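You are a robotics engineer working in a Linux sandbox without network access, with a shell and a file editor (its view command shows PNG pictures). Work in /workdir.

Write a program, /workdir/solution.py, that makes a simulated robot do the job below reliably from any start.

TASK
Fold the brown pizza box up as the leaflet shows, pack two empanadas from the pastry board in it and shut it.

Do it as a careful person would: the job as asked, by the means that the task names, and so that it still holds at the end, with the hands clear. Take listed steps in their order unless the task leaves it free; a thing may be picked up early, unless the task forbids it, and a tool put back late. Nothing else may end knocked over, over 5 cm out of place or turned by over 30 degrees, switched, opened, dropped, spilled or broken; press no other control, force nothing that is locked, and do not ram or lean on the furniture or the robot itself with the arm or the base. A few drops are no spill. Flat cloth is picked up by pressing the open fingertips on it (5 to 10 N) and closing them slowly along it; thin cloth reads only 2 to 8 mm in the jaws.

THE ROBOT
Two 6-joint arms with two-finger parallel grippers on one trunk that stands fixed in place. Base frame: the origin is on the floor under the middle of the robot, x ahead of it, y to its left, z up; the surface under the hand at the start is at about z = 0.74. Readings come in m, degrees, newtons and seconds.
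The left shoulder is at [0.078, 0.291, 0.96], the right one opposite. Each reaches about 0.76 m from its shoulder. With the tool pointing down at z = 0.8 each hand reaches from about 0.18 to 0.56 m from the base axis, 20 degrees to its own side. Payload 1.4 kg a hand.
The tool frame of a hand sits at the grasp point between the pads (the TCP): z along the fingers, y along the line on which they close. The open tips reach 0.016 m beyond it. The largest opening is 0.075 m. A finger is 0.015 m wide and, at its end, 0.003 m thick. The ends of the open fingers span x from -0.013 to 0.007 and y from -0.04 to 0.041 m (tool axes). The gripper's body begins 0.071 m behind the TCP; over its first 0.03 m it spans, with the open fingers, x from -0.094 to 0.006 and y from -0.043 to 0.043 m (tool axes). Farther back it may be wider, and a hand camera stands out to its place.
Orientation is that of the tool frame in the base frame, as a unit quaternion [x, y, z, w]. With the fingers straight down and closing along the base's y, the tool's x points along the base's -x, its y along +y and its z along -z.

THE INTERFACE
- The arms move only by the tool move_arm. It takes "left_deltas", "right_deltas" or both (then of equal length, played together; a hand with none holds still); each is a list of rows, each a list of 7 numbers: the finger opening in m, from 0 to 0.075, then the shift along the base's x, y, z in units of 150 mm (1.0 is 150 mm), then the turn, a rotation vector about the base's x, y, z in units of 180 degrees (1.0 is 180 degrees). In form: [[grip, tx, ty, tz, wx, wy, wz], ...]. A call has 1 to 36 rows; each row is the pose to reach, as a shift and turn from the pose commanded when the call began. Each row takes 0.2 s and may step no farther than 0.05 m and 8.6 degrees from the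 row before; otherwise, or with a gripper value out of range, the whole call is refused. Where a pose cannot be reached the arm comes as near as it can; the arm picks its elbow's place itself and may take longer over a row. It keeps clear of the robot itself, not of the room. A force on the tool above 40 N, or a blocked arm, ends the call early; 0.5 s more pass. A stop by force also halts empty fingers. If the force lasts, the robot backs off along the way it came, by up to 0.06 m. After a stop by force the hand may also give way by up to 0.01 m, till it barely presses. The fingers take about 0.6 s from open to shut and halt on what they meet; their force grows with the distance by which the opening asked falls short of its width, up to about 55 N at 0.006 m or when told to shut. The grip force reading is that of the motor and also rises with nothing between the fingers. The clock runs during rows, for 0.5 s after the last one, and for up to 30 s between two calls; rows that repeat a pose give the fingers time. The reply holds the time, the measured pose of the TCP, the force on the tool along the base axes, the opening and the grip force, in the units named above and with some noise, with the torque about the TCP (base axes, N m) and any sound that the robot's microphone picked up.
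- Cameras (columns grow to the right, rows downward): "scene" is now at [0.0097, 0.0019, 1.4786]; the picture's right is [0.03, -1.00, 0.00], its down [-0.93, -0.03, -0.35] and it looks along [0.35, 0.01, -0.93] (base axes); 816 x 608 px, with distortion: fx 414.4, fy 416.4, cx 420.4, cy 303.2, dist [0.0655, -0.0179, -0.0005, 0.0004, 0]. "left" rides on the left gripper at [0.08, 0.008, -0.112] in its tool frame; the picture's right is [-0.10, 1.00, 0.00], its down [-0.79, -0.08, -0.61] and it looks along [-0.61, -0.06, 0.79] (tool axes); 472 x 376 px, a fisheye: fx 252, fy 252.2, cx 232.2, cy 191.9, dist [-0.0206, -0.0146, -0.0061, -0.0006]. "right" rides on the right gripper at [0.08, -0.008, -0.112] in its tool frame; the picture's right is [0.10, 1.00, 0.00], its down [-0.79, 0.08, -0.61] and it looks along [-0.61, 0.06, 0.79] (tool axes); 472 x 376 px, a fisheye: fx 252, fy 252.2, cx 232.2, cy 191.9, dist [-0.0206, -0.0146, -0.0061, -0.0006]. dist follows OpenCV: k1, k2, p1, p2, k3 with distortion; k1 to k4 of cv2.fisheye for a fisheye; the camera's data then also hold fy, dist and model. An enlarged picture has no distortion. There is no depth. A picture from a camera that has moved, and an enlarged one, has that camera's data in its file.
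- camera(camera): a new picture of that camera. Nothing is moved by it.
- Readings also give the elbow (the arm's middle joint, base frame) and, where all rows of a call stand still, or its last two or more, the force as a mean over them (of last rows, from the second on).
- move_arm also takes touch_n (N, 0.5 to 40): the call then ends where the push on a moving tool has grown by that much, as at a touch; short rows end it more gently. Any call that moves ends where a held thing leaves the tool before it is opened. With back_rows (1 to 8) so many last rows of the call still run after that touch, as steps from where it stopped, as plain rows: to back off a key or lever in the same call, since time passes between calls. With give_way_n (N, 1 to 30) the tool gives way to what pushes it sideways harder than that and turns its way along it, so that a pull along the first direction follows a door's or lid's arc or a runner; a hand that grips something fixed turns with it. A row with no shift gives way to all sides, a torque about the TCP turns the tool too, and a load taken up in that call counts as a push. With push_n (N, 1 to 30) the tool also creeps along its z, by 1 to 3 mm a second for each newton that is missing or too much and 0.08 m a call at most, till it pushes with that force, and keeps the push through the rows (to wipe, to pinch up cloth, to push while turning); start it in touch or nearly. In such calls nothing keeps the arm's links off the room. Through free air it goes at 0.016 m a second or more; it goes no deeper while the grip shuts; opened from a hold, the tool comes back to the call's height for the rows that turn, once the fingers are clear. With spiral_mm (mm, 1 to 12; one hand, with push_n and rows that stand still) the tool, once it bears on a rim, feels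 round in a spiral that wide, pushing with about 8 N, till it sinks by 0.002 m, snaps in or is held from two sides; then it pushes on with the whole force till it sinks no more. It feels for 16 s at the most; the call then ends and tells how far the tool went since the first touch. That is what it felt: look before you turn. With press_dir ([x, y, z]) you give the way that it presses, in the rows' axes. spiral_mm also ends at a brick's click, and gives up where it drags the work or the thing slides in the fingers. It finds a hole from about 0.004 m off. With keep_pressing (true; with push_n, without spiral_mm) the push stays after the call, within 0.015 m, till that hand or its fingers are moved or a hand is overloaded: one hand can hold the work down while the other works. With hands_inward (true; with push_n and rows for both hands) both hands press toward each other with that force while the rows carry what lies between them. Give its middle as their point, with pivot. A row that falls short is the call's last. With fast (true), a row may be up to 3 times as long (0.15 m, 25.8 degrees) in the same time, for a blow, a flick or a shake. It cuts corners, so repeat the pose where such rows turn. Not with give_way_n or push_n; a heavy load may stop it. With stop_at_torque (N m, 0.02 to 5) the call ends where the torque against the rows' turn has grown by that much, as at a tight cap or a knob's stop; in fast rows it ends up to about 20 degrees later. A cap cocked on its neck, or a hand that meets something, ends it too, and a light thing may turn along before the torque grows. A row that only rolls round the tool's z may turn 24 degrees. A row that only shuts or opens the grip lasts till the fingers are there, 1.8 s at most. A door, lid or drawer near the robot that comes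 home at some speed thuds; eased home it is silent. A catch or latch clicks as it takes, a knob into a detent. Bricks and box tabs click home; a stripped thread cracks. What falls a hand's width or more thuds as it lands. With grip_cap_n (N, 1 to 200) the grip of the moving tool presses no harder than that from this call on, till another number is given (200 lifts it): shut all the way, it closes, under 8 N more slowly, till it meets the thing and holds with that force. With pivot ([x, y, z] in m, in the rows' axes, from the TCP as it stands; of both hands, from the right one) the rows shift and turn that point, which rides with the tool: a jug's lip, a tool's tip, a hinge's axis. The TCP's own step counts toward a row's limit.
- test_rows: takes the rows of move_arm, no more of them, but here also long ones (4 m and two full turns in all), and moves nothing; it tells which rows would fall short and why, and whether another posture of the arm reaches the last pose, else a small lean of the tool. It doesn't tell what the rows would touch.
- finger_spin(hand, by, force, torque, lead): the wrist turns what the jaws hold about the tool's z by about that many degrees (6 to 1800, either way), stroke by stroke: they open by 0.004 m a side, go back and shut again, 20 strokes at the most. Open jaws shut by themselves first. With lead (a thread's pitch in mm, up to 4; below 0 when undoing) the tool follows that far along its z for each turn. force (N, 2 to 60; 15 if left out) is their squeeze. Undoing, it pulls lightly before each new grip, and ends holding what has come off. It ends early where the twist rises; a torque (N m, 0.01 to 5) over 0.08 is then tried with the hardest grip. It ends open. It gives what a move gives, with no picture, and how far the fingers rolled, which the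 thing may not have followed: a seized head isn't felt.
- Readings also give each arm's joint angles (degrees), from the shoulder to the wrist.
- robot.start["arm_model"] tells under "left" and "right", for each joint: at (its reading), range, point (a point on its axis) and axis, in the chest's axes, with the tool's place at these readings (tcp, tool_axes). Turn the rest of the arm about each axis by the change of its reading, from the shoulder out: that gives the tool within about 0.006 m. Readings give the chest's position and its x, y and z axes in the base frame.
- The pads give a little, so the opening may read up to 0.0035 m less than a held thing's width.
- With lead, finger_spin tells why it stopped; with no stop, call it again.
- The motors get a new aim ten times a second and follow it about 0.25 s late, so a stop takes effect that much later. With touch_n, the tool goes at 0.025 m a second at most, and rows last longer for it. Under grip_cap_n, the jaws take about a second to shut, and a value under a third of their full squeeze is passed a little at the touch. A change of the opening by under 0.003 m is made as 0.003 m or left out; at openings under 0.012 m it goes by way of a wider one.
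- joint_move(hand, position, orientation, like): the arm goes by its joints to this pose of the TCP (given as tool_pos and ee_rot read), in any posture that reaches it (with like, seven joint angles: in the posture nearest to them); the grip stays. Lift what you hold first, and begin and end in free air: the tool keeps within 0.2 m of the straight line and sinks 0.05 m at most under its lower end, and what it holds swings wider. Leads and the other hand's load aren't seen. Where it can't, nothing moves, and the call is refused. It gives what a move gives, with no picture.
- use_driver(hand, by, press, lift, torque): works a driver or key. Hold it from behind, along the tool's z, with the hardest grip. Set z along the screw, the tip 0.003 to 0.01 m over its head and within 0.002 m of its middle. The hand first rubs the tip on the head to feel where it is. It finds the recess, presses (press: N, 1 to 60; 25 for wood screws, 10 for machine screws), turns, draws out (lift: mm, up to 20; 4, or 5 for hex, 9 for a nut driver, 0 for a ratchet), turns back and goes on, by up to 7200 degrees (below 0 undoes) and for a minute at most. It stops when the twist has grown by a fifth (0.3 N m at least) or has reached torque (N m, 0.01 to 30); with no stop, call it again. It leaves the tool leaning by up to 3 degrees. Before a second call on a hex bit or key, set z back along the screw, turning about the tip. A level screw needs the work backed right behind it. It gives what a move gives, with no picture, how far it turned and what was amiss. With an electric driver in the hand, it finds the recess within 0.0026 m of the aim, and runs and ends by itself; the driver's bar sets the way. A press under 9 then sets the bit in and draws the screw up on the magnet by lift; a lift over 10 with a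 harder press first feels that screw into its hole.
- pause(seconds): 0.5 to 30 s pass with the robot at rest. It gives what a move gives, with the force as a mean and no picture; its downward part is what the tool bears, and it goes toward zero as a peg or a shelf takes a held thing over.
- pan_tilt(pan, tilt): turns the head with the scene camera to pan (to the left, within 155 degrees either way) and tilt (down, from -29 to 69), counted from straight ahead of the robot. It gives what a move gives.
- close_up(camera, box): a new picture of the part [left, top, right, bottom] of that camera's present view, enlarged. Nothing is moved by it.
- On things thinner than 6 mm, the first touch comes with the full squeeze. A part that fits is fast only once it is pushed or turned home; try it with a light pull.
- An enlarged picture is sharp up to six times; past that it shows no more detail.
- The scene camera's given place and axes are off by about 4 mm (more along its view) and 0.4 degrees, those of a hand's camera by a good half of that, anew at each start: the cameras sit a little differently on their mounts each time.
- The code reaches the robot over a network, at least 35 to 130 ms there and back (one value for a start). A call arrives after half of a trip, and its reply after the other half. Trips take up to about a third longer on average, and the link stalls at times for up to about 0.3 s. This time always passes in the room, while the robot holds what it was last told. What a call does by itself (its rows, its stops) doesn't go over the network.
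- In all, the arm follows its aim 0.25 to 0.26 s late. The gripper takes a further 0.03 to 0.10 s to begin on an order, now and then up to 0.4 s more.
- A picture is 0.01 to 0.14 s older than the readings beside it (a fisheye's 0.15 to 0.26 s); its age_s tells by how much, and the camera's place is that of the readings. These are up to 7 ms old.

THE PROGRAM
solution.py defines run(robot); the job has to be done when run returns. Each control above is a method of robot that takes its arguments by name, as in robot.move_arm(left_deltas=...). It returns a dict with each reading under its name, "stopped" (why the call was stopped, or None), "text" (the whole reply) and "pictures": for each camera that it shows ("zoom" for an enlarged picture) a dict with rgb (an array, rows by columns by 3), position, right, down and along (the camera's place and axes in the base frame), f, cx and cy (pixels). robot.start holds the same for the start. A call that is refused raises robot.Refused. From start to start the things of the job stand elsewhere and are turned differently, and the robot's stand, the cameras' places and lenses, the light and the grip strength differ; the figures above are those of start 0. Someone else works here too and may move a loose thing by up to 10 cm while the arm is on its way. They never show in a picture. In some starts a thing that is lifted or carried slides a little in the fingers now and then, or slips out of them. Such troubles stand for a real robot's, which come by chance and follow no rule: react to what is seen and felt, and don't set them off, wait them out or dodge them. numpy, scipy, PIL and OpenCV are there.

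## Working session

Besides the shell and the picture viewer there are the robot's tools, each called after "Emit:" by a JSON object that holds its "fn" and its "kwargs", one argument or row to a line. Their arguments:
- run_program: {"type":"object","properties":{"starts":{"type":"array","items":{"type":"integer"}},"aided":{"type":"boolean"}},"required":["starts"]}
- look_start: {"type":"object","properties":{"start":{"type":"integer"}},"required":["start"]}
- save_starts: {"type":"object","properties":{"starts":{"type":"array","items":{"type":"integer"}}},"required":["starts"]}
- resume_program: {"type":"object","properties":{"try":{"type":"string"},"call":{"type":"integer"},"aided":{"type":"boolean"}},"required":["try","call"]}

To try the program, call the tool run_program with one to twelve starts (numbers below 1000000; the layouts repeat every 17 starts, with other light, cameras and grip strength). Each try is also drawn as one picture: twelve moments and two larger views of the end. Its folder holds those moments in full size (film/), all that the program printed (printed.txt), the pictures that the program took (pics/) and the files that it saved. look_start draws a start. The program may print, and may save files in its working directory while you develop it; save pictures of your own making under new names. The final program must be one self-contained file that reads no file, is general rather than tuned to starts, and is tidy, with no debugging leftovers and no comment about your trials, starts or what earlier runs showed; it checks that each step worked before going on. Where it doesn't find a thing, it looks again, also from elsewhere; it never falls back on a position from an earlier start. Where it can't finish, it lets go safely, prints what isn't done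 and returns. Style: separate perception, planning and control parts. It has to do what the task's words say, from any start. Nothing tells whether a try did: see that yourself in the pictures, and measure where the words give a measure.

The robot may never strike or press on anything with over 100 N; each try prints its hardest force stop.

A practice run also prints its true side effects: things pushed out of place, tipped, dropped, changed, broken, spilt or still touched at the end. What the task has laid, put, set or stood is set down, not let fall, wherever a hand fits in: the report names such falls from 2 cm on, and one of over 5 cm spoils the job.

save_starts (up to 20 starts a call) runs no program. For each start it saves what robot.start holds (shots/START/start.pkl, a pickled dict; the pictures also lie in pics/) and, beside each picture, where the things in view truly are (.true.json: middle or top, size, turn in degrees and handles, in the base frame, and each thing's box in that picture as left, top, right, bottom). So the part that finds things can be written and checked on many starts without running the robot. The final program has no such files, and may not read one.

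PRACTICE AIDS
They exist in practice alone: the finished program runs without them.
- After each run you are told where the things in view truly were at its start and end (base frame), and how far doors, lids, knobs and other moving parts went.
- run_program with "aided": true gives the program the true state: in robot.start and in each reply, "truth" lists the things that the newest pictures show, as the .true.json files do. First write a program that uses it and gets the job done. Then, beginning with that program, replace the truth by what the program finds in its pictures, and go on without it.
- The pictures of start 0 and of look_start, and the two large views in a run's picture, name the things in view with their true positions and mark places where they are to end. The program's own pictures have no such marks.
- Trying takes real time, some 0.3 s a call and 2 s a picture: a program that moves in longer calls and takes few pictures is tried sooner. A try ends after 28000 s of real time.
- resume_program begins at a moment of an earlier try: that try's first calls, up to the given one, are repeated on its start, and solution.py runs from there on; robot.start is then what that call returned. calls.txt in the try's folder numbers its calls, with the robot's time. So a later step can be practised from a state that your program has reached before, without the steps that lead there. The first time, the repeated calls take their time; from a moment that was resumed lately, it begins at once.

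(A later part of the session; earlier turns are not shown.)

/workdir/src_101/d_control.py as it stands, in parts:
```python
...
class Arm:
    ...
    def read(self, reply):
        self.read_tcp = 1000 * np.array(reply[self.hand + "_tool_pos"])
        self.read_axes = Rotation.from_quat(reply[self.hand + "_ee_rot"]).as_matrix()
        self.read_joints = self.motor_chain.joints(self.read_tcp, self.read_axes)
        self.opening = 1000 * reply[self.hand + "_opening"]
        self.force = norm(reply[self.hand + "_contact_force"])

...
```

```bash
cd /workdir; for r in 106 108 114; do grep -B5 "STOP.*force" runs/103_start$r/log.txt | grep -v "PIN\|GLANCE" | sed 's/[FN][BF]E=[-0-9]* //g' | cut -c1-135; done; sed -n '/^class FlapStroke/,/^class Sweep/p' src/e_strokes.py
```

```text
195 224s strokes (FirstLift(left, 90, [-0. -8.]),)
200 230s    FirstLift l tip [-91.3  -2.5  10.9] goal [-93   0   8] F [0 0 0] R3 o75  |348,86,4
204 234s    FirstLift l tip [-96.7  -3.5   4.8] goal [-99   0   1] F [  0   0 -12] R12 o63  |346,86,4
206 242s    FirstLift l tip [-96.5  -4.2   3. ] goal [-97   0   2] F [  0   0 -27] R30 o59  |345,86,4
208 244s STOP stopped in row 6 (left hand): the force on the tool passed its limit at 40 N (the readings are from after the stop); the 
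--
216 252s strokes (FirstLift(right, 270, [-0. -0.]),)
221 259s    FirstLift r tip [-94.  -19.6  20.5] goal [-93 -20  18] F [0 0 0] R3 o75 NS=12 |347,86,4
227 263s    FirstLift r tip [-95.8 -18.6   3.3] goal [-99 -20   1] F [  0   0 -12] R12 o63  |345,85,4
229 270s    FirstLift r tip [-96.8 -20.1   1.4] goal [-96 -20   2] F [  0   0 -27] R30 o60 NS=13 |344,85,4
231 273s STOP stopped in row 6 (right hand): the force on the tool passed its limit at 40 N (the readings are from after the stop); the
281 333s strokes (FirstLift(left, 90, [0. 0.]),)
286 340s    FirstLift l tip [-93.6 -21.2  22.5] goal [-93 -20  22] F [0 0 0] R4 o75 NS=17 |452,123,23
292 344s    FirstLift l tip [-96.8 -18.6   3.4] goal [-99 -20   1] F [  0   0 -12] R13 o64  |450,122,23
294 351s    FirstLift l tip [-97.2 -17.4   1.5] goal [-97 -20   2] F [  0   0 -27] R29 o58 NS=18 |449,121,23
296 354s STOP stopped in row 6 (left hand): the force on the tool passed its limit at 40 N (the readings are from after the stop); the 
725 965s    Curl l tip [-74.7 201.9  29.9] goal [-75 200  32] F [0 0 0] R4 o75  |397,96,5
733 971s    Curl l tip [-73.1 198.5   1.7] goal [-75 200   2] F [  0   0 -12] R6 o74  |397,96,5
735 972s    Curl l tip [-72.7 198.6   3.3] goal [-75 200   2] F [  0   0 -26] R18 o74  |397,96,5
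737 980s    Curl l tip [-69.1 198.5   2.2] goal [-72 200   3] F [  0   0 -26] R25 o49 NW=68 |394,95,6
739 983s    Curl l tip [-56.8 197.5  12. ] goal [-61 200  11] F [  0   0 -26] R30 o32 NW=118 |394,95,6
741 986s STOP stopped in row 15 (left hand): the force on the tool passed its limit at 40 N (the readings are from after the stop); the
class FlapStroke(Stroke):
    """A stroke across the crease of `panel`, `aside` from its middle; x counts outward from the crease."""

    def __init__(self, *stance, panel, aside):
        super().__init__(*stance)
        self.panel, self.touches = panel, (panel, "wall top") if panel == "inner wall" else (panel,)
        self.outward, self.length = PANELS[panel].outward[:2], PANELS[panel].length
        self.crease = PANELS[panel].hinge[:2] + aside * np.abs(self.outward[::-1])
        self.slid = 0.0     # how much farther out the crease is felt than it was seen

    @property
    def angle(self):
        return max(self.box.angles[self.panel], 0)

    def across(self, x, z, force=(0, 0), **details):
        return self.at((*self.crease + self.outward * (x + self.slid), z),
                       force=(*self.outward * force[0], force[1]), **details)

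    def felt(self, bot, finger=None):
        place = self.where(bot, finger)
        return (place[:2] - self.crease) @ self.outward - self.slid, place[2]


class Pinch(FlapStroke):
    """One finger presses the card `inset` behind the crease; the other one closes on the flap's edge."""

    def pressing(self, inset, z, roll, opening, rows=0, force=0, grip=None, share=0):
        """`share` is the part of the force that the outer finger bears."""
        return self.across(-inset, z, (0, -force), opening=opening, finger=-self.outward, rows=rows, grip=grip,
                           tilt=-roll * self.outward, torque=share * opening * cross(Z, (*self.outward, 0)))

    def underside(self, inset, angle, radius):
        """A point of the flap as seen from the pressing fingertip."""
        c, s = cos_sin(angle)
        return np.array([inset + radius * c + CARD / 2 * s, radius * s - CARD / 2 * (c + 1)])

    def roll_for(self, inset, angle, overlap=0):
        """The roll at which the closing finger reaches `overlap` past the flap's edge."""
        x, z = self.underside(inset, angle, self.length)
        return np.degrees(atan2(z, x) - asin(min(1, overlap / np.hypot(x, z))))

    def opening_for(self, inset, angle, roll):
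        c, s = cos_sin(roll)
        x, z = self.underside(inset, angle, np.linspace(0, self.length, 90))
        return max((x * c + z * s)[np.r_[(z * c > x * s)[:-1], True]])

    def take_bearings(self, bot, angle):
        """With the edge between the fingers: the true inset."""
        inset = bot.arms[self.hand].opening + 0.7 - self.underside(0, angle, self.length)[0]
        self.slid += inset + self.felt(bot, -self.outward)[0]
        return inset


class FirstLift(Pinch):
    """Takes a flat flap by its edge and rolls the hand, so that the flap stays a little off the table."""

    PRESS, SPAN = 27, 64

    def keys(self):
        inset = 69 - self.length
        return [self.pressing(inset, 70, 0, WIDEST), self.pressing(inset - 11, CARD, -3, WIDEST, force=self.PRESS),
                self.pressing(inset - 11, CARD, 26, WIDEST, force=self.PRESS)]

    def run(self, bot):
        inset, span = 69 - self.length, self.SPAN
        self.go(bot, self.pressing(inset, 10 + self.length * cos_sin(self.angle)[1], -2.5, WIDEST))
        bot.settle(self.hand, 2)
        # Pressing lightly, the inner finger draws the card up to the outer one, which stands on the table.
        self.go(bot, self.pressing(inset, CARD, -2.5, WIDEST, 2), self.pressing(inset, CARD, -2.5, WIDEST, 3, 12, share=5),
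                self.pressing(inset - WIDEST + span, CARD, -2.7, span, 3, 12, share=5))
        inset, press = self.take_bearings(bot, self.angle), self.bearable(bot, self.PRESS)
        self.go(bot, self.pressing(inset, CARD, -2.7, span, 4, press, share=5),
                self.pressing(inset, CARD, -2.7, span, 5, press, SHUT, 5), self.pressing(inset, CARD, -1, span, 2, press, SHUT),
                cap=8)
        if bot.arms[self.hand].opening < self.length + 5:
            raise Setback("the fingers missed the edge")
        inset, aims = self.take_bearings(bot, self.angle), []
        top = max(angle for angle in range(20, 51) if self.roll_for(inset, angle) <= 26)
        for angle in np.linspace(3, top, 6):
            roll = self.roll_for(inset, angle)
            aims.append(self.pressing(inset, CARD, roll, self.opening_for(inset, angle, roll), 1, press - roll / 9, SHUT))
        self.go(bot, *aims, cap=0.85 * press)
        self.go(bot, self.pressing(inset, CARD, roll, WIDEST, 3, 16),
                self.pressing(inset, CARD, 0.6 * roll, WIDEST, 2, 10), self.pressing(inset, 9, 0.3 * roll, WIDEST, 2),
                self.pressing(inset, 70, 0, WIDEST), cap=NO_CAP)


class Curl(Pinch):
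    """Bends a lifted flap further; a wing is then laid right over, so that it stays square."""

    PRESS = 26

    @property
    def inset(self):
        return min(42, 68 - self.underside(0, self.angle, self.length)[0])

    def keys(self):
        return [self.pressing(self.inset, 70, 0, WIDEST),
                *(self.pressing(self.inset, CARD, roll, WIDEST, force=self.PRESS) for roll in (-2, 25))]

    def run(self, bot):
        inset, edge = self.inset, self.underside(0, self.angle, self.length)[1]
        self.go(bot, self.pressing(inset, edge + 14, -2, WIDEST))
        bot.settle(self.hand)
        self.go(bot, *(self.pressing(inset, z, -2, WIDEST, rows, force)
                       for z, rows, force in ((8, 4, 0), (1, 2, 0), (1, 2, 2), (CARD, 2, 12))))
        press = self.bearable(bot, self.PRESS)
        self.go(bot, self.pressing(inset, CARD, -2, WIDEST, 2, press))
        if self.angle < 60:
            self.go(bot, self.pressing(inset, CARD, -2, WIDEST, 1, press, 50),
                    self.pressing(inset, CARD, 0, 69, 7, press, 50), cap=5)
            inset = self.take_bearings(bot, self.angle + 6)
            top, aims = max(angle for angle in range(10, 97) if self.roll_for(inset, angle, edge + 1) < 25), []
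            for angle in np.linspace(self.angle + 6, top, 7)[1:]:
                roll = self.roll_for(inset, angle, edge + 1)
                opening = self.opening_for(inset, angle, roll)
                aims.append(self.pressing(inset, CARD, roll, opening, 2, press, opening - 4))
            self.go(bot, *aims, cap=7)
            if top < 82 or self.panel == "flap":
                self.go(bot, self.pressing(inset, CARD, roll, 72, 3, press),
                        self.pressing(inset, CARD, 10, WIDEST, 2, press / 2), self.pressing(inset, 12, 0, WIDEST, 2),
                        self.pressing(inset, 75, 0, WIDEST), cap=NO_CAP)
                return
        else:
            self.go(bot, self.pressing(inset, CARD, 22, 62, 5, press))
        self.lay_over(bot, inset, press)

    def lay_over(self, bot, inset, press):
        aims = []
        for angle in (110, 125, 140, 155, 176):
            x, z = self.underside(inset, angle, 21)
            roll = min(22, np.degrees(atan2(z, x)))
            opening = self.opening_for(inset, angle, roll)
            aims.append(self.pressing(inset, CARD, roll, opening, 3, press))
        self.go(bot, *aims, cap=10)
        aims = []
        for angle in (160, 135, 120, 105, 90, 72):      # let back gently, or it springs too far
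            x, z = self.underside(0, angle, 25 if aims else 21)
            aims.append(self.across(x, z + CARD, opening=34 if aims else opening, finger=self.outward, rows=3,
                                    tilt=-5 * self.outward))
        self.go(bot, *aims)
        self.rise(bot, 55, cap=NO_CAP)


class Sweep(FlapStroke):
```

```bash
cd /workdir; cat > dev/fl.py <<'EOF'
import glob,re,sys,collections
T=collections.defaultdict(list)
for pat in sys.argv[1:]:
  for f in sorted(glob.glob(f'/workdir/runs/{pat}/log.txt')):
    L=open(f).read().splitlines()
    for i,l in enumerate(L):
        if ' STEP ' in l: step=l.split('STEP ')[1].split(' box')[0][-22:]
        if 'strokes (FirstLift' in l:
            m=re.search(r'FirstLift\((\w+), (\d+), \[(.*?)\]',l); lean=max((float(x) for x in m[3].split()),key=abs); Rs=[];res='';op=''
            for k in L[i+1:]:
                if ' STEP ' in k: break
                if 'FirstLift' in k and re.search(r'F \[ *0 +0 -(2\d|1[5-9])',k): Rs.append(re.search(r' R(\d+)',k)[1])
                if 'SETBACK' in k: res+='STOP' if 'force' in k else 'X'
                if ' LOOK ' in k: res+=' '+'/'.join(re.findall(r':-?\d+/(-?\d+|\?)',k)[:1]) if 'front' not in step and 'tabs' not in step else ''
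            if 'tabs' in step: res+=' '+str(sum(int(x) for x in re.findall(r'\b(?:IW|WT)=(\d+)',k.split('TRUE')[-1])))
            T[step,m[1],m[2],lean].append('>'.join(Rs)+res)
for k in sorted(T): print(*k,len(T[k]),' | '.join(T[k][:22]))
EOF
python3 dev/fl.py '096*' '098*' '101*' '103*'; grep -n "LASTING_FORCE =" src/*.py
```

```text
 and click its tabs in left 180 -20.0 4 21>27 7 | 21X 8 | 21>17 9 | 20>16 3
 and click its tabs in left 180 -10.0 19 23>18 3 | 23>18 3 | 23>13 0 | 22>15 2 | 22>14 2 | 22>19 4 | 23>24 5 | 24>18 0 | 23>14 4 | 22>16 4 | 21>18 4 | 23>15 0 | 23>18 2 | 22>21 0 | 22>18 0 | 22>16 0 | 23>17 0 | 24>18 3 | 23>19 0
 and click its tabs in left 180 -0.0 34 22>18 0 | 22>17 0 | 22>15 2 | 19>18 2 | 22>16 0 | 21>17 0 | 21>17 0 | 23>8 2 | 23>17 3 | 22>17 4 | 23>19 0 | 23>20 0 | 22>16 0 | 20>15 1 | 21>18 1 | 24>21 3 | 21>15 3 | 21>20 3 | 22>15 0 | 22>17 3 | 23>19 1 | 23>24 3
 and click its tabs in left 180 8.0 6 22>17 4 | 21>15 2 | 22>17 1 | 22>18 3 | 21>24 5 | 21>13 1
 and click its tabs in right 180 -20.0 12 29>28 8 | 30>25 14 | 29>26 17 | 31>28 6 | 31>28 4 | 30>27 8 | 31>27 6 | 31>28 9 | 30>23 5 | 28>26 10 | 30>25 7 | 28>25 9
 and click its tabs in right 180 -10.0 18 28>26 7 | 30>27 10 | 30X 1 | 30>27 1 | 31>24 3 | 28>25 7 | 28>28 10 | 29>29 6 | 30>26 2 | 29>28 6 | 28>25 7 | 29X 2 | 29>25 1 | 29>26 8 | 30>27 4 | 27>26 9 | 29X 1 | 28>28STOP 5
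 and click its tabs in right 180 -0.0 4 29STOP 0 | 28>27 4 | 29>24 14 | 29>26 2
 and click its tabs in right 180 8.0 1 30>27 5
 the lid's far wing up left 270 -0.0 8 22>12 24 | 22>19 13 | 21>13 16 | 22>16 18 | 23>20 19 | 24>19 0 | 22>18 9 | 21>17 19
 the lid's far wing up left 270 8.0 2 23>18 9 | 22>19 22
 the lid's far wing up left 90 0.0 51 24>22 5 | 23>14 20 | 21>15 18 | 22>18 11 | 23>19 26 | 20>17 20 | 23>19 15 | 21>12 17 | 22>11 19 | 22>18 7 | 21>17 11 | 20>18 22 | 24>20 19 | 20>18 20 | 23>20 17 | 21>16 18 | 22>21 6 | 22>20 17 | 23>19 12 | 23>15 22 | 22>17 10 | 21>17 26
bend the lid's flap up left 180 -10.0 2 23>23 17 | 22>25 17
bend the lid's flap up left 180 -0.0 40 22>27 19 | 22>24 18 | 21>17 17 | 23>26 19 | 22>23 19 | 24>27 20 | 21>24 18 | 23>18 18 | 23>19 16 | 21>25 12 | 21>23 28 | 22>27 19 | 23>24 18 | 24>20 14 | 23>26 19 | 23>29 19 | 20>23 19 | 23>14 16 | 23>26 19 | 23>25 18 | 24>28 19 | 22>26 2
bend the lid's flap up left 180 8.0 3 22>25 20 | 23>23 30 | 23>27 16
raise the far side left 270 -0.0 7 22>18 ? | 21>18 ? | 22>17 ? | 21>20 ? | 21>15 ? | 22>17 ? | 22>19 ?
raise the far side left 90 0.0 45 22>18 ? | 23STOP ? | 24>22 ? | 21>17 ? | 22>17 ? | 22>16 ? | 23>19 ? | 22>22 ? | 23>19 ? | 21>18 ? | 22>16 ? | 21>16 ? | 21>15 ? | 22>18 ? | 22>8 ? | 21>20 ? | 22>18 ? | 22>19 6 | 22>20 ? | 22>18 ? | 22>20 ? | 21>17 ?
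raise the far side left 90 10.0 7 23>19 ? | 22>16 ? | 21>15 ? | 21>17X ? | 21>17 ? | 22>18 ? | 22>20 ?
raise the far side left 90 20.0 2 22>17 ? | 24>19 ?
raise the near side left 90 -8.0 5 30>27 ? | 30>27 15 | 30>24 14 | 28>24 ? | 30STOP ?
raise the near side left 90 0.0 37 29>21 14 | 29>24 14 | 28>26 ? | 30>26 12 | 28>27 15 | 31>26 ? | 29>26 ? | 30>24 ? | 29>27 ? | 28>21 ? | 29>25 14 | 29>26 14 | 29>24 24 | 30>28 14 | 29>22 14 | 28>26 14 | 29>27 13 | 28>28 13 | 29>26 14 | 30>23 14 | 29>26 13 | 30>22 14
raise the near side right 270 -20.0 1 31>23 10
raise the near side right 270 -0.0 4 29>27 ? | 29>23 ? | 29>23 ? | 30STOP ?
the lid's near wing up left 90 -8.0 5 28>27 19 | 29>26 16 | 29>24 0 | 26>26 0 | 28>26 20
the lid's near wing up left 90 0.0 37 26>26 19 | 26>24 21 | 26>22 21 | 31>27 21 | 24>25 20 | 26>26 21 | 26>21 16 | 25>21 22 | 29>25 21 | 26>25 20 | 26>21 20 | 30>27 21 | 29>27 20 | 26>25 21 | 27>24 21 | 29>28 21 | 25>27 20 | 25>26 17 | 25>25 21 | 24>24 13 | 27>24 21 | 28>27 21
src/d_control.py:10:LASTING_FORCE = 30      # if it reads more for a while, the robot may ease off by itself
```

```bash
cd /workdir; wc -l src/*.py; cat src/g_job.py
```

```text
   204 src/a_base.py
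   467 src/b_perception.py
   150 src/c_kinematics.py
   302 src/d_control.py
   136 src/d_eyes.py
   815 src/e_strokes.py
   189 src/f_planning.py
   542 src/g_job.py
  2805 total


# ---------------------------------------------------------------------------------------
# The job
# ---------------------------------------------------------------------------------------

class Step:
    """A part of the job: when it is done, which strokes may do it, and what they should leave.

    `teams` gives alternatives; each is a list of strokes for the working hand, and maybe one for the other.
    """

    tries, needed = 4, True
    result = {}         # the creases as the step should leave them
    watch = {}          # the creases to measure after each attempt, with their least and most angle
    stages = ({},)      # the states in which it calls for different strokes
    headroom = 80       # how high a hand has to rise to be clear of the box

    def __init__(self):
        self.upset = None       # what broke the last attempt off
        self.chosen = ()        # its strokes
        self.carried = []       # the kinds of stroke that were carried through since the last setback
        self.failed = []        # the stances of attempts that came to nothing

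    @property
    def outcomes(self):
        return [Outcome({}, self.watch), Outcome(self.result, self.watch)]

    def weigh(self, strokes):
        for stroke in strokes:
            stroke.cost += self.failed.count(stroke.stance)
        return strokes

    def choose(self, job):
        return job.planner.choose([list(map(self.weigh, team)) for team in self.teams(job.box)])

    def perform(self, job, stroke, holder=None):
        if holder:
            job.bring(holder)
            holder.run(job.bot)
        job.bring(stroke)
        stroke.run(job.bot)
        self.review(job, stroke)

    def review(self, job, stroke):
        job.park(stroke.hand, box=job.box.folded(self.result))
        job.look(self.outcomes)

    def progress(self, box):
        return sum(box.angles[name] for name in self.watch)


def pinches(kind, box, panel, asides=(0,)):
    along_u = PANELS[panel].outward[0] == 0
    cameras = {"left": (180,) if along_u else (90, 270), "right": (180,) if along_u else (270, 90)}
    usual = "right" if panel == "inner wall" else "left"
    return [([kind(hand, box, camera, lean, cost + i / 4 + (hand != usual) / 2, panel=panel, aside=aside)
              for hand in HANDS for i, aside in enumerate(asides)
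              for camera, lean, cost in level_stances(cameras[hand], (0, 10, -8, 20))],)]


class RaiseSide(Step):
    tries = 10

    def __init__(self, side):
        super().__init__()
        self.what, self.sign, self.panel = f"raise the {side} side", SIDES[side], side + " side"
        ears = [f"{side} {end} ear" for end in ("front", "back")]
        self.result = {self.panel: 86, **dict.fromkeys(ears, -20)}
        self.watch = {self.panel: (0, 95), **dict.fromkeys(ears, (-50, 0))}
        self.stages = ({self.panel: 0}, {self.panel: 12})

    def done(self, job):
        return job.box.angles[self.panel] >= (84 if self.carried.count(Sweep) < 2 else 79)

    def teams(self, box):
        if box.angles[self.panel] < (20 if self.upset else 5) and self.carried.count(FirstLift) < 2:
            return pinches(FirstLift, box, self.panel, (0, 20, -20))
        teams = []
        for hand, way, cameras in (("left", 1, (90, 270, 135, 225, 180)), ("right", -1, (270, 90, 225, 135, 180))):
            sweeps = [Sweep(hand, box, camera, lean, cost + i / 2 + (way < 0) / 2, panel=self.panel, aside=way * aside)
                      for i, aside in enumerate((10, 40))
                      for camera, lean, cost in stances(cameras if self.sign > 0 else cameras[:2],
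                                                        (0, 6 * self.sign), (0, 15 * way, 30 * way))]
            spots = [(-u * self.sign, -way * v) for v in (15, 40) for u in (0, 20, 35)]
            teams.append((sweeps, holders(other(hand), box, spots, 22)))
        return teams


class FoldEar(Step):
    def __init__(self, side, end):
        super().__init__()
        self.what, self.side, self.end = f"fold the {side} {end} ear in", side, end
        self.ear = f"{side} {end} ear"
        self.result, self.watch = {self.ear: 87}, {self.ear: (-50, 100), side + " side": (55, 95)}

    def done(self, job):
        return job.box.angles[self.ear] >= 72

    def teams(self, box):
        way, teams = 1 if self.end == "back" else -1, []
        bearings = ((180 + 90 * way, 0), (180 + 70 * way, 0), (180 + 55 * way, 0), (180, 55), (180 - 20 * way, 50))
        for hand, outward in (("left", 1), ("right", -1)):
            folds = [EarFold(hand, box, camera, lean, cost + i / 4 + (outward != way), side=self.side, end=self.end,
                             swivel=swivel) for i, (bearing, swivel) in enumerate(bearings)
                     for camera, lean, cost in stances((bearing,), (0, -9, 6), np.array([0, 12, 22, -8]) * outward)]
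            spots = [(0, -95 * way)] if outward == way else [(-u * SIDES[self.side], 100 * way) for u in (45, 62)]
            teams.append((folds, holders(other(hand), box, spots, 20)))
        return teams


class StraightenSide(Step):
    tries, needed = 2, False

    def __init__(self, side):
        super().__init__()
        self.what, self.sign, self.panel = f"straighten the {side} side", SIDES[side], side + " side"
        self.result, self.watch, self.stages = {self.panel: 86}, {self.panel: (55, 95)}, ({self.panel: 72},)

    def done(self, job):
        return job.box.angles[self.panel] >= 82

    def teams(self, box):
        return [([Straighten(hand, box, *stance, panel=self.panel, aside=35 * way)
                  for stance in stances(cameras, (14 * self.sign, 5 * self.sign), (0, 15 * way, 30 * way))],
                 holders(other(hand), box, [(0, -95 * way)], 20))
                for hand, way, cameras in (("right", -1, (270, 125, 235, 180)), ("left", 1, (90, 235, 125, 180)))]


class CloseFront(Step):
    what, tries, headroom = "fold the front wall over and click its tabs in", 10, 110
    result = {"front wall": 89.5, "wall top": 87, "inner wall": 92.5, "near side": 89.5, "far side": 89.5,
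              **{f"{side} {end} ear": 88 for side in SIDES for end in ("front", "back")}}
    watch = {"front wall": (0, 95), "wall top": (0, 100), "inner wall": (0, 115)}
    stages = ({}, {"inner wall": 10})

    def done(self, job):
        return job.bot.clicks > 0 and job.box.angles["front wall"] > 80 and self.progress(job.box) > 245

    def choose(self, job):
        """How far a wall that stands up is curled shows only from behind it."""
        wall = job.box.angles["front wall"]
        if self.progress(job.box) > 40 and wall < 80:
            job.park()
            if job.peer("left", 90, (0, 20, 90), (0, 10)):
                job.box = job.glance("left", {**self.watch, "front wall": (max(wall - 8, 0), wall + 8)})
        return super().choose(job)

    def teams(self, box):
        if self.progress(box) < (15 if self.upset else 4.5) and self.carried.count(FirstLift) < 2:
            return pinches(FirstLift, box, "inner wall", (0, -15))
        rolls = [FrontWall("right", box, *stance) for stance in level_stances((180,), (12, 0, 25))]
        return [(rolls, holders("left", box, [(0, 50), (0, 35), (0, 95)], 22))]


class BendFlap(Step):
    """The flap is left springy: pressing on the front wall from inside, it is what keeps the lid shut."""

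    tries = 12

    def __init__(self, panel, enough):
        super().__init__()
        self.what, self.panel, self.enough = f"bend the lid's {panel} up", panel, enough
        self.result, self.watch = {panel: enough + 6}, {panel: (0, 100)}
        self.stages = ({panel: 0}, {panel: 25})

    def done(self, job):
        return job.box.angles[self.panel] >= self.enough

    def teams(self, box):
        kind = FirstLift if box.angles[self.panel] < 13 else Curl
        return pinches(kind, box, self.panel, (0, -15) if self.panel == "flap" else (10, 20))

    def review(self, job, stroke):
        """Seen from the head, the far wing looks flatter than it is."""
        super().review(job, stroke)
        if self.panel == "far wing" and job.box.angles[self.panel] < 25:
            job.box = job.box.folded({self.panel: 1.25 * job.box.angles[self.panel]})


class CreaseBackWall(Step):
    what, headroom = "crease the back wall", 190
    result, watch = {"back wall": 31}, {"back wall": (0, 70), "lid": (0, 50)}

    def done(self, job):
        return job.box.angles["back wall"] >= 20

    def teams(self, box):
        lifts = [RaiseLid("left", box, camera, lean, cost + (side == "far"), side=side) for side, sign in SIDES.items()
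                 for camera, lean, cost in stances((90,), (-1.5 * sign,), (0, 7))]
        holds = [Hold("right", box, *stance, spot=spot, force=15) for spot in ((0, -18), (18, -15))
                 for stance in stances((180, 215), (0, -15), (-25, -35))]
        return [(lifts, holds)]


class Pack(Step):
    """The first empanada goes to the box's far half, and the second one beside it."""

    what, tries = "pack two empanadas", 10
    GRASPS = tuple(itertools.product((24, 14, 32, 4), (0, -6, 6)))
    loose, inside = (), ()      # the empanadas that are still to be moved, and those in the box with their u

    def done(self, job):
        return sum(bool(np.all(np.abs(job.box.local([*e.middle, 0])[:2]) < (58, 30))) for e in job.empanadas) >= 2

    def teams(self, box, grasps=((24, 0), (32, 0))):
        def places(empanada):
            u = -32 if any(u > 0 for e, u in self.inside if e is not empanada) else 32
            return [Place("right", box, camera, grasp, i / 2 + abs(grasp[0] - 24) / 15 + abs(grasp[1]) / 5, spot=(u, 5))
                    for i, camera in enumerate((270, 90)) for grasp in grasps]

        fetches = [Fetch("right", box, camera, place.grasp, empanada=e, place=place,
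                         cost=place.cost + 7 * i + abs(wrap(box.yaw + place.camera - camera)) / 150)
                   for i, e in enumerate(self.loose) for camera in (e.yaw + 180, e.yaw) for place in places(e)]
        return [(fetches or places(None),)]

    def choose(self, job):
        """An empanada that lies in the box but in the way of a second one is put right first."""
        box = job.box
        if len(job.empanadas) < 2:
            job.search_empanadas()
        self.inside = [(e, box.local([*e.middle, 0])[0]) for e in job.empanadas if box.holds(e.middle)]
        settled = [e for e, u in self.inside if 18 < abs(u) < 58 and abs(box.local([*e.middle, 0])[1]) < 30
                   and abs(wrap(2 * (e.yaw - box.yaw - 90))) < 40]
        shoulder = job.bot.arms["right"].chain.base[:2]
        self.loose = sorted((e for e in job.empanadas if e not in settled),
                            key=lambda e: (not box.holds(e.middle), norm(e.middle - shoulder)))
        if not self.loose:
            raise Setback("no empanada is seen")
        return self.plan(job)

    def plan(self, job, camera=None):
        """A fetch, preferably with the camera at about that bearing, or else a stroke that brings an empanada nearer."""
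        (fetches,), = self.teams(job.box, self.GRASPS)
        for fetch in fetches:
            fetch.cost += 1.5 * (camera is not None and abs(wrap(fetch.camera - camera)) > 45)
        return (job.planner.choose([(self.weigh(fetches),)])
                or job.planner.choose([(self.weigh(self.rakes(job, self.loose[0])),)]))

    @staticmethod
    def rakes(job, empanada):
        toward, table = job.bot.arms["right"].chain.base[:2] - empanada.middle, job.planner.surroundings
        ways = [way for way in (70, 50, 30) if norm(toward) > 430 + way
                and (way == 30 or table.on_board(empanada.middle + (way + 30) * toward / norm(toward)))]
        return [Rake("right", job.box, np.degrees(atan2(toward[1], toward[0])), (lean, 0), i + lean / 10,
                     empanada=empanada, way=way) for i, way in enumerate(ways) for lean in (18, 26, 33, 39, 45)]

    def approach(self, job, fetch):
        """Brings the hand over the empanada, and plans anew by what its camera sees there."""
        self.loose = [empanada] = [fetch.empanada]
        for _ in range(3):
            job.travel("right", fetch.hover())
            seen, camera = job.eyes.empanada_under("right", empanada), fetch.camera
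            empanada.middle, empanada.yaw = seen.middle, seen.yaw
            if isinstance(fetch, Rake):
                return fetch
            strokes = self.plan(job, camera)
            if not strokes:
                break
            self.chosen = (fetch,) = strokes
            note("strokes", strokes)
            if fetch.place and abs(wrap(fetch.camera - camera)) <= 45:
                return fetch
        raise Setback("the empanada cannot be taken as it lies")

    def perform(self, job, fetch):
        fetch = self.approach(job, fetch)
        try:
            fetch.run(job.bot)
            if fetch.place:
                fetch.place.box = job.glance("right", loaded=True)
                fetch.place.run(job.bot)
        except Setback:
            if fetch.holds(job.bot):
                fetch.put_back(job.bot)
            raise
        job.park("right")
        job.look(whole=True)


class ShutLid(Step):
    what, tries, headroom = "shut the lid", 6, 210
    result, watch = {"back wall": 89, "lid": 91, "flap": 87}, {"back wall": (15, 93), "lid": (0, 95)}
    outcomes = [Outcome({"flap": 50}, watch), Outcome(result, {"back wall": (85, 93), "lid": (88, 95)}, credit=1000)]

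    def done(self, job):
        return job.box.angles["back wall"] > 82 and job.box.swing > 176

    def teams(self, box):
        return [([LidPush("left", box, *stance) for stance in stances((180, 150, 210), (0, -12, 12), (32, 24, 40))],
                 [Tuck("right", box, *stance) for stance in stances((180,), (0, -12, -24), (-15, -21))])]

    def choose(self, job):
        if isinstance(self.upset, WingCaught):
            for side, sign in SIDES.items():
                self.bend_in(job, side, sign)
        return super().choose(job)

    def bend_in(self, job, side, sign):
        nips = [SetWing("left", job.box, *stance, side=side) for stance in stances((90,), (-8 * sign,), (0, -10, 10))]
        for nip in job.planner.choose([(nips,)]) or ():
            job.bring(nip)
            nip.run(job.bot)
            job.park(height=self.headroom)
            job.look(self.outcomes)

    def perform(self, job, push, tuck):
        job.bring(tuck)
        tuck.run(job.bot)
        job.bring(push)
        push.run(job.bot, tuck)
        self.review(job, tuck)


def make_steps():
    return [RaiseSide("far"), RaiseSide("near"),
            *(FoldEar(side, end) for side in ("near", "far") for end in ("back", "front")),
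            StraightenSide("far"), StraightenSide("near"), CloseFront(),
            BendFlap("far wing", 84), BendFlap("near wing", 84), BendFlap("flap", 44),
            CreaseBackWall(), Pack(), ShutLid()]


class Job:
    TABLE = 740.0
    GAZES = ((15, 62), (40, 55), (-20, 55), (10, 45))       # pan and tilt
    VIEWS = ((90, (-60, 90, 72), (0, 0)), (90, (110, 40, 72), (0, 10)), (130, (20, -60, 72), (0, 25)),
             (180, (-30, -90, 72), (-10, 0)), (170, (0, 20, 90), (-25, 0)), (180, (-20, 150, 120), (5, 20)),
             (245, (60, 110, 72), (0, 0)))                  # the left hand's bearing, place and lean

    def __init__(self, robot):
        self.bot = Bot(robot)
        self.eyes, self.planner = Eyes(self.bot), Planner(self.bot.arms)
        self.box, self.empanadas = Box((400, 100, self.TABLE), 0), []
        self.sightings = {hand: ([], []) for hand in HANDS}
        self.steps = make_steps()

    def prepare(self):
        self.persist("find the box", self.survey)
        for _ in range(4):
            if self.persist("move the box within reach", self.relocate):
                break
        for hand in HANDS:
            self.persist("calibrate an arm", lambda: self.calibrate(hand))

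    def work(self):
        while self.steps:
            self.achieve(self.steps[0])
            self.steps.pop(0)

    def persist(self, what, action, tries=4):
        for _ in range(tries):
            try:
                return action()
            except Setback as setback:
                note("SETBACK", what, setback)
                self.recover(Step())
        raise GiveUp(f"could not {what}")

    def achieve(self, step):
        for _ in range(step.tries):
            if step.done(self):
                break
            note_step(self, step)
            before = step.progress(self.box)
            try:
                step.perform(self, *self.strokes_for(step))
                step.upset, step.carried = None, [*step.carried, type(step.chosen[0])]
            except Setback as setback:
                note("SETBACK", step.what, setback)
                step.upset, step.carried = setback, []
                self.recover(step)
            if step.upset or (step.watch and step.progress(self.box) < before + 3):
                step.failed += [stroke.stance for stroke in step.chosen]
        if step.needed and not step.done(self):
            raise GiveUp(f"could not {step.what}")
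        self.box = self.box.folded({name: angle for name, angle in step.result.items() if name not in step.watch})

    def strokes_for(self, step):
        for _ in range(3):
            step.chosen = step.choose(self) or ()
            if step.chosen:
                note("strokes", step.chosen)
                self.park(other(step.chosen[-1].hand), only=True)
                return step.chosen
            self.park()
            self.look(whole=True)
            self.relocate()
        raise Setback("the hands cannot reach")

    # Seeing

    def survey(self):
        self.park()
        for pan, tilt in self.GAZES:
            self.bot.call("pan_tilt", pan=pan, tilt=tilt)
            box = self.eyes.find_blank(self.TABLE)
            if box:
                self.box = box
                return self.look(whole=True)
        raise Setback("the blank is not seen")

    def look(self, outcomes=(Outcome({}, {}),), whole=False):
        self.box = self.eyes.box_from_above(self.box, outcomes)
        note_look(self, "look", self.box, outcomes[0].ranges)
        if whole:
            self.empanadas, self.planner.surroundings = self.eyes.table(self.box)

    def glance(self, hand, watch=None, loaded=False):
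        box = self.eyes.box_from_hand(hand, self.box, watch, loaded)
        note_look(self, "glance " + hand, box, watch)
        return box

    def peer(self, hand, bearing, place, lean):
        """Holds the hand's camera about so over the box, if it can; for the right hand all is mirrored."""
        way, (u, v, z), swings = 1 if hand == "left" else -1, place, np.array([0, -15, 15])
        cameras = [180 + way * (bearing + more - 180) for more in (0, 20, -20)]
        views = [Peer(hand, self.box, camera, leans, cost + i / 2, place=(u + more, way * v, z))
                 for i, more in enumerate((0, -50, 50))
                 for camera, leans, cost in stances(cameras, lean[0] + swings, way * (lean[1] - swings))]
        chosen = self.planner.choose([(views,)], spare=1)
        with suppress(NoWay):
            if chosen:
                self.travel(hand, chosen[0].hover())
                self.bot.settle(hand, 1)
                return True
        return False

    def search_empanadas(self):
        """Looks over the table with each hand's camera for what the head's camera does not show."""
        for hand, y in (("right", -200), ("right", -20), ("left", 150)):
            if len(self.empanadas) < 2:
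                self.park(other(hand), only=True)
                self.travel(hand, Aim(np.array([400, y, 1010.0]), DOWN))
                self.empanadas += [e for e in self.eyes.empanadas(self.eyes.hand(hand), self.box, self.planner.surroundings)
                                   if all(norm(e.middle - known.middle) > 40 for known in self.empanadas)]

    def calibrate(self, hand):
        """Finds where the hand really is from its camera's views of the flat blank, and from a touch."""
        arm, (sightings, touches) = self.bot.arms[hand], self.sightings[hand]
        way = 1 if hand == "left" else -1
        fresh = [sighting for view in self.VIEWS if self.peer(hand, *view) for sighting in self.eyes.sight_hand(hand, self.box)]
        self.park(hand)
        before = self.box
        self.look()
        if norm(self.box.place - before.place) > 3:
            raise Setback("the blank has moved")
        sightings += fresh
        if len(sightings) < 4 or not arm.calibrate(sightings, touches):
            raise Setback("too few views of the blank agree")
        for spots in ([(-60, 60 * way), (0, 60 * way)], [(90, 0), (50, 20 * way)]):
            chosen = self.planner.choose([(holders(hand, self.box, spots, 6),)])
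            if chosen:
                self.bring(chosen[0])
                chosen[0].run(self.bot)
                touches.append((arm.joints - arm.offsets, self.TABLE + CARD - 0.3))
                arm.calibrate(sightings, touches)
                self.lift(hand, Step.headroom)
        self.park(hand)

    # Moving

    def travel(self, hand, aim, box=None):
        self.bot.play({hand: self.planner.route(hand, aim, box or self.box)}, NO_CAP)

    def bring(self, stroke):
        """Takes the hand to the stroke's start, and sets the stroke by what the hand's camera sees there."""
        self.travel(stroke.hand, stroke.hover())
        self.bot.pin_down(stroke.hand)
        stroke.box = self.glance(stroke.hand)

    def lift(self, hand, height):
        """Lets go, takes the load off the hand and raises it straight up, as far as it can go of that way."""
        arm = self.bot.arms[hand]
        aim, up = arm.aim, arm.headroom(self.TABLE + height - arm.shape.hand[:, 2].min())
        opening = np.clip(arm.opening + 10, 36, WIDEST) if aim.opening == SHUT else aim.opening
        if up > 12 or aim.wrench.any() or aim.opening == SHUT:
            outward = Y if hand == "left" else -Y
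            for aside in (0 * Y, 30 * outward, 30 * X, 70 * outward, 50 * (outward - X)):
                with suppress(NoWay):
                    self.bot.move({hand: [Aim(aim.tcp + aside / 5, aim.axes, opening, rows=3),
                                          Aim(aim.tcp + aside + up * Z, aim.axes, opening)]}, speed=120)
                    return
            raise NoWay(f"the {hand} hand cannot rise")

    def park(self, first="left", only=False, height=Step.headroom, box=None):
        hands = (first,) if only else (first, other(first))
        for hand in hands:
            place = np.array(self.planner.PARK[hand], float)
            if norm(self.bot.arms[hand].aim.tcp - place) > 40:
                self.lift(hand, height)
                self.travel(hand, Aim(place, DOWN), box)
        for hand in hands:
            self.bot.pin_down(hand)

    def relocate(self):
        """Moves the box to where the coming steps can be done; False if it ends well off that place."""
        needs, angles = [], {}
        for step in self.steps:
            needs += [(step.teams, {**angles, **stage}) for stage in (step.stages if needs else ({}, *step.stages[1:]))]
            angles = {**angles, **step.result}
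        strokes = self.planner.relocation(self.box, needs)
        if not strokes:
            raise Setback("no place for the box")
        start, goal = self.box, strokes[0].way[-1]
        if len(strokes) == 1:
            self.bring(strokes[0])
        else:
            for drag in strokes:
                self.travel(drag.hand, drag.hover())
            self.look()
            if start.way_to(self.box) > 20:
                raise Setback("the box has moved")
        strokes[0].run(self.bot, *strokes[1:])
        self.box = goal
        self.park()
        self.look(whole=True)
        return self.box.way_to(goal) < 20

    def recover(self, step):
        """Gets the hands clear after a setback, and looks what has become of things."""
        working = step.chosen[0].hand if step.chosen else "left"
        for height, first in itertools.product((step.headroom, Step.headroom), (working, other(working))):
            with suppress(Setback):
                self.park(first, height=height)
                return self.look(step.outcomes, whole=True) if self.eyes.table_edges else None
            note("SETBACK in recovery", _S.get("last"))
        raise GiveUp("could not get the hands clear and see the box again")

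    def let_go(self):
        for hand in HANDS:
            with suppress(Setback):
                self.lift(hand, Step.headroom)


def run(robot):
    job = Job(robot)
    try:
        job.prepare()
        job.work()
    except GiveUp as reason:
        job.let_go()
        print(f"Gave up: {reason}. Not done: {'; '.join(step.what for step in job.steps)}.")
```

```bash
cd /workdir; cat src/d_eyes.py; grep -n "^class \|^def " src/e_strokes.py
```

```text
class Outcome(NamedTuple):
    """A state that the box may be in."""

    angles: dict        # the creases that have changed, as they are likely to be
    ranges: dict        # the creases to measure, with their least and most angle
    credit: float = 0   # how much better another state has to match to be believed


class Eyes:
    """Takes pictures with the robot masked out, through cameras that have been put right."""

    SHELF = np.array([(x, y, 900.0) for x in (-100, 160) for y in np.linspace(-430, 430, 9)])
    LOAD = np.array([(x, y, z - 0.4 * x) for x in (-55, 60) for y in (-28, 28) for z in (-14, 20)])

    def __init__(self, bot):
        self.bot = bot
        self.last_whole = None
        self.forget()

    def forget(self):
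        self.head_motion, self.table_edges, self.card_tan, self.drawings = (np.eye(3), np.zeros(3)), None, None, []

    def scene(self, middle=None, radius=None):
        """The whole view, or the part that shows `radius` to either side of `middle`."""
        if middle is None:
            view = self.last_whole = View(self.bot.call("camera", camera="scene")["pictures"]["scene"])
        else:
            whole = self.last_whole.moved(*self.head_motion)
            size = np.array(whole.hidden.shape[::-1])
            half = radius * whole.focal[0] / ((middle - whole.origin) @ whole.axes[2]) * size / size[0]
            centre = np.clip(whole.project(middle), half, size - half)
            part = np.r_[centre - half, centre + half].astype(int).tolist()
            view = View(self.bot.call("close_up", camera="scene", box=part)["pictures"]["zoom"])
        view = view.moved(*self.head_motion)
        view.card_tan = self.card_tan
        view.hide([self.SHELF, *self.drawings] + [solid for arm in self.bot.arms.values() for solid in arm.shape.solids()], 3)
        return view

    def around(self, *boxes):
        rim = np.vstack([corners for box in boxes for corners in box.corners().values()])
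        return self.scene((rim.min(0) + rim.max(0)) / 2, max(np.ptp(rim[:, 1]) / 2, np.ptp(rim[:, 0]) / 1.5) + 50)

    def hand(self, hand, loaded=False):
        picture, arm = self.bot.call("camera", camera=hand)["pictures"][hand], self.bot.arms[hand]
        view, pose = View(picture).moved(*arm.camera_motion()), arm.pose
        load = [self.LOAD @ pose.axes.T + pose.tcp] if loaded else []
        view.hide(arm.shape.solids()[:3] + self.bot.arms[other(hand)].shape.solids() + load, 7)
        return view

    def find_blank(self, table):
        """Finds the flat blank anywhere in view and the table's edges, and puts the scene camera right."""
        self.forget()
        whole = self.scene()
        box = search_box(whole, Box((400, 100, table), 0), range(-180, 180, 5))
        box = fit_box([BoxMatch(whole, box)], box)
        view = self.around(box)
        note_view(self, "blank", view, box)
        match = BoxMatch(view, box)
        box = fit_box([match], box)
        *motion, agreeing = sight_blank(view, box, find_table_edges(whole, box)[0])
        note("blank", box.place, match.agreement(box), agreeing, np.degrees(to_rotvec(motion[0])) * 10)
        if min(match.agreement(box)) < 0.7 or agreeing < 120:
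            return None
        self.head_motion, self.card_tan = motion, match.card_tan
        self.table_edges = find_table_edges(whole.moved(*motion), box)
        note("edges", self.table_edges)
        return box

    def box_from_above(self, box, outcomes):
        for _ in range(3):
            view = self.around(*(box.folded(outcome.angles) for outcome in outcomes))
            match = BoxMatch(view, box)
            note_view(self, "scene", view, box, outcomes[0].ranges, outcomes[-1].angles)
            fits = [(fit_box([match], box.folded(angles), ranges), credit) for angles, ranges, credit in outcomes]
            fitted, _ = max(fits, key=lambda fit: match.score(fit[0]) + fit[1])
            if match.agreement(fitted)[0] > 0.85 and norm(fitted.origin - box.origin) < 25:
                return fitted
            note("lost", match.agreement(fitted), fitted.place - box.place)
            box = search_box(self.scene(), fitted, np.arange(-45, 46, 5) + box.yaw, within=170)
        raise Setback("the box is not seen")

    def box_from_hand(self, hand, box, watch, loaded):
        view = self.hand(hand, loaded)
        match = BoxMatch(view, box)
        note_view(self, hand, view, box, watch, {})
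        fitted = fit_box([match], box, watch)
        if match.agreement(fitted)[0] < 0.85 or box.way_to(fitted) > 22:
            note("lost", match.agreement(fitted), fitted.place - box.place)
            raise Setback("the box is not where it was")
        return fitted

    def sight_hand(self, hand, box):
        """One sighting for `Arm.calibrate`, or none if too little of the blank's outline is found."""
        arm, view = self.bot.arms[hand], self.hand(hand)
        note_view(self, "sight " + hand, view, box)
        aimed = aim_at_blank(view, box, self.table_edges[0])
        *motion, agreeing = sight_blank(aimed, box, self.table_edges[0])
        seen, (rotation, shift) = aimed.moved(*motion), arm.camera_motion()
        turned = seen.axes.T @ view.axes
        note("sighting", hand, agreeing, np.degrees(to_rotvec(turned)), seen.origin - view.origin)
        tcp = seen.origin + turned @ (rotation @ arm.read_tcp + shift - view.origin)
        return [(arm.joints - arm.offsets, tcp, turned @ rotation @ arm.read_axes)] if agreeing > 60 else []

    def table(self, box):
        """The empanadas, and the map of all that stands around the box."""
        self.drawings = []
        view = self.scene()
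        note_view(self, "whole", view, box, {}, {})
        found = find_empanadas(view, box.origin[2] + BOARD_HEIGHT)
        surroundings = Surroundings(view, box, found, *self.table_edges)
        self.drawings = surroundings.drawings
        return self.empanadas(view, box, surroundings, found), surroundings

    def empanadas(self, view, box, surroundings, found=None):
        """The empanadas in a view, each at the height of what it lies on."""
        table = box.origin[2]
        found = found or find_empanadas(view, table + BOARD_HEIGHT)
        for empanada in found:
            if not surroundings.on_board(empanada.middle):
                foot = table + CARD * box.holds(empanada.middle)
                empanada.middle += (empanada.middle - view.origin[:2]) * (empanada.foot - foot) / (view.origin[2] - foot)
                empanada.foot = foot
        note_food(found)
        return found

    def empanada_under(self, hand, empanada):
        view = self.hand(hand)
        note_view(self, "pick", view, None, empanada, {})
        match = EmpanadaMatch(view, empanada.foot, empanada.middle)
        found = match.best
        note_food([found])
        if not match.gold or norm(found.middle - empanada.middle) > 26 or abs(wrap(2 * (found.yaw - empanada.yaw))) > 56:
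            raise Setback("the empanada is not where it was")
        return found
7:def leaning(lean):
12:class Stroke:
69:class Peer(Stroke):
76:class Hold(Stroke):
91:class Drag(Stroke):
145:class Tow(Stroke):
163:class FlapStroke(Stroke):
186:class Pinch(FlapStroke):
216:class FirstLift(Pinch):
250:class Curl(Pinch):
307:class Sweep(FlapStroke):
385:class EarFold(Stroke):
418:class Straighten(FlapStroke):
434:class FrontWall(Stroke):
572:class RaiseLid(Stroke):
601:class SetWing(RaiseLid):
615:class Carrying(Stroke):
626:class Place(Carrying):
646:class Fetch(Carrying):
696:class Rake(Fetch):
715:class LidPush(Stroke):
771:class Tuck(Stroke):
```

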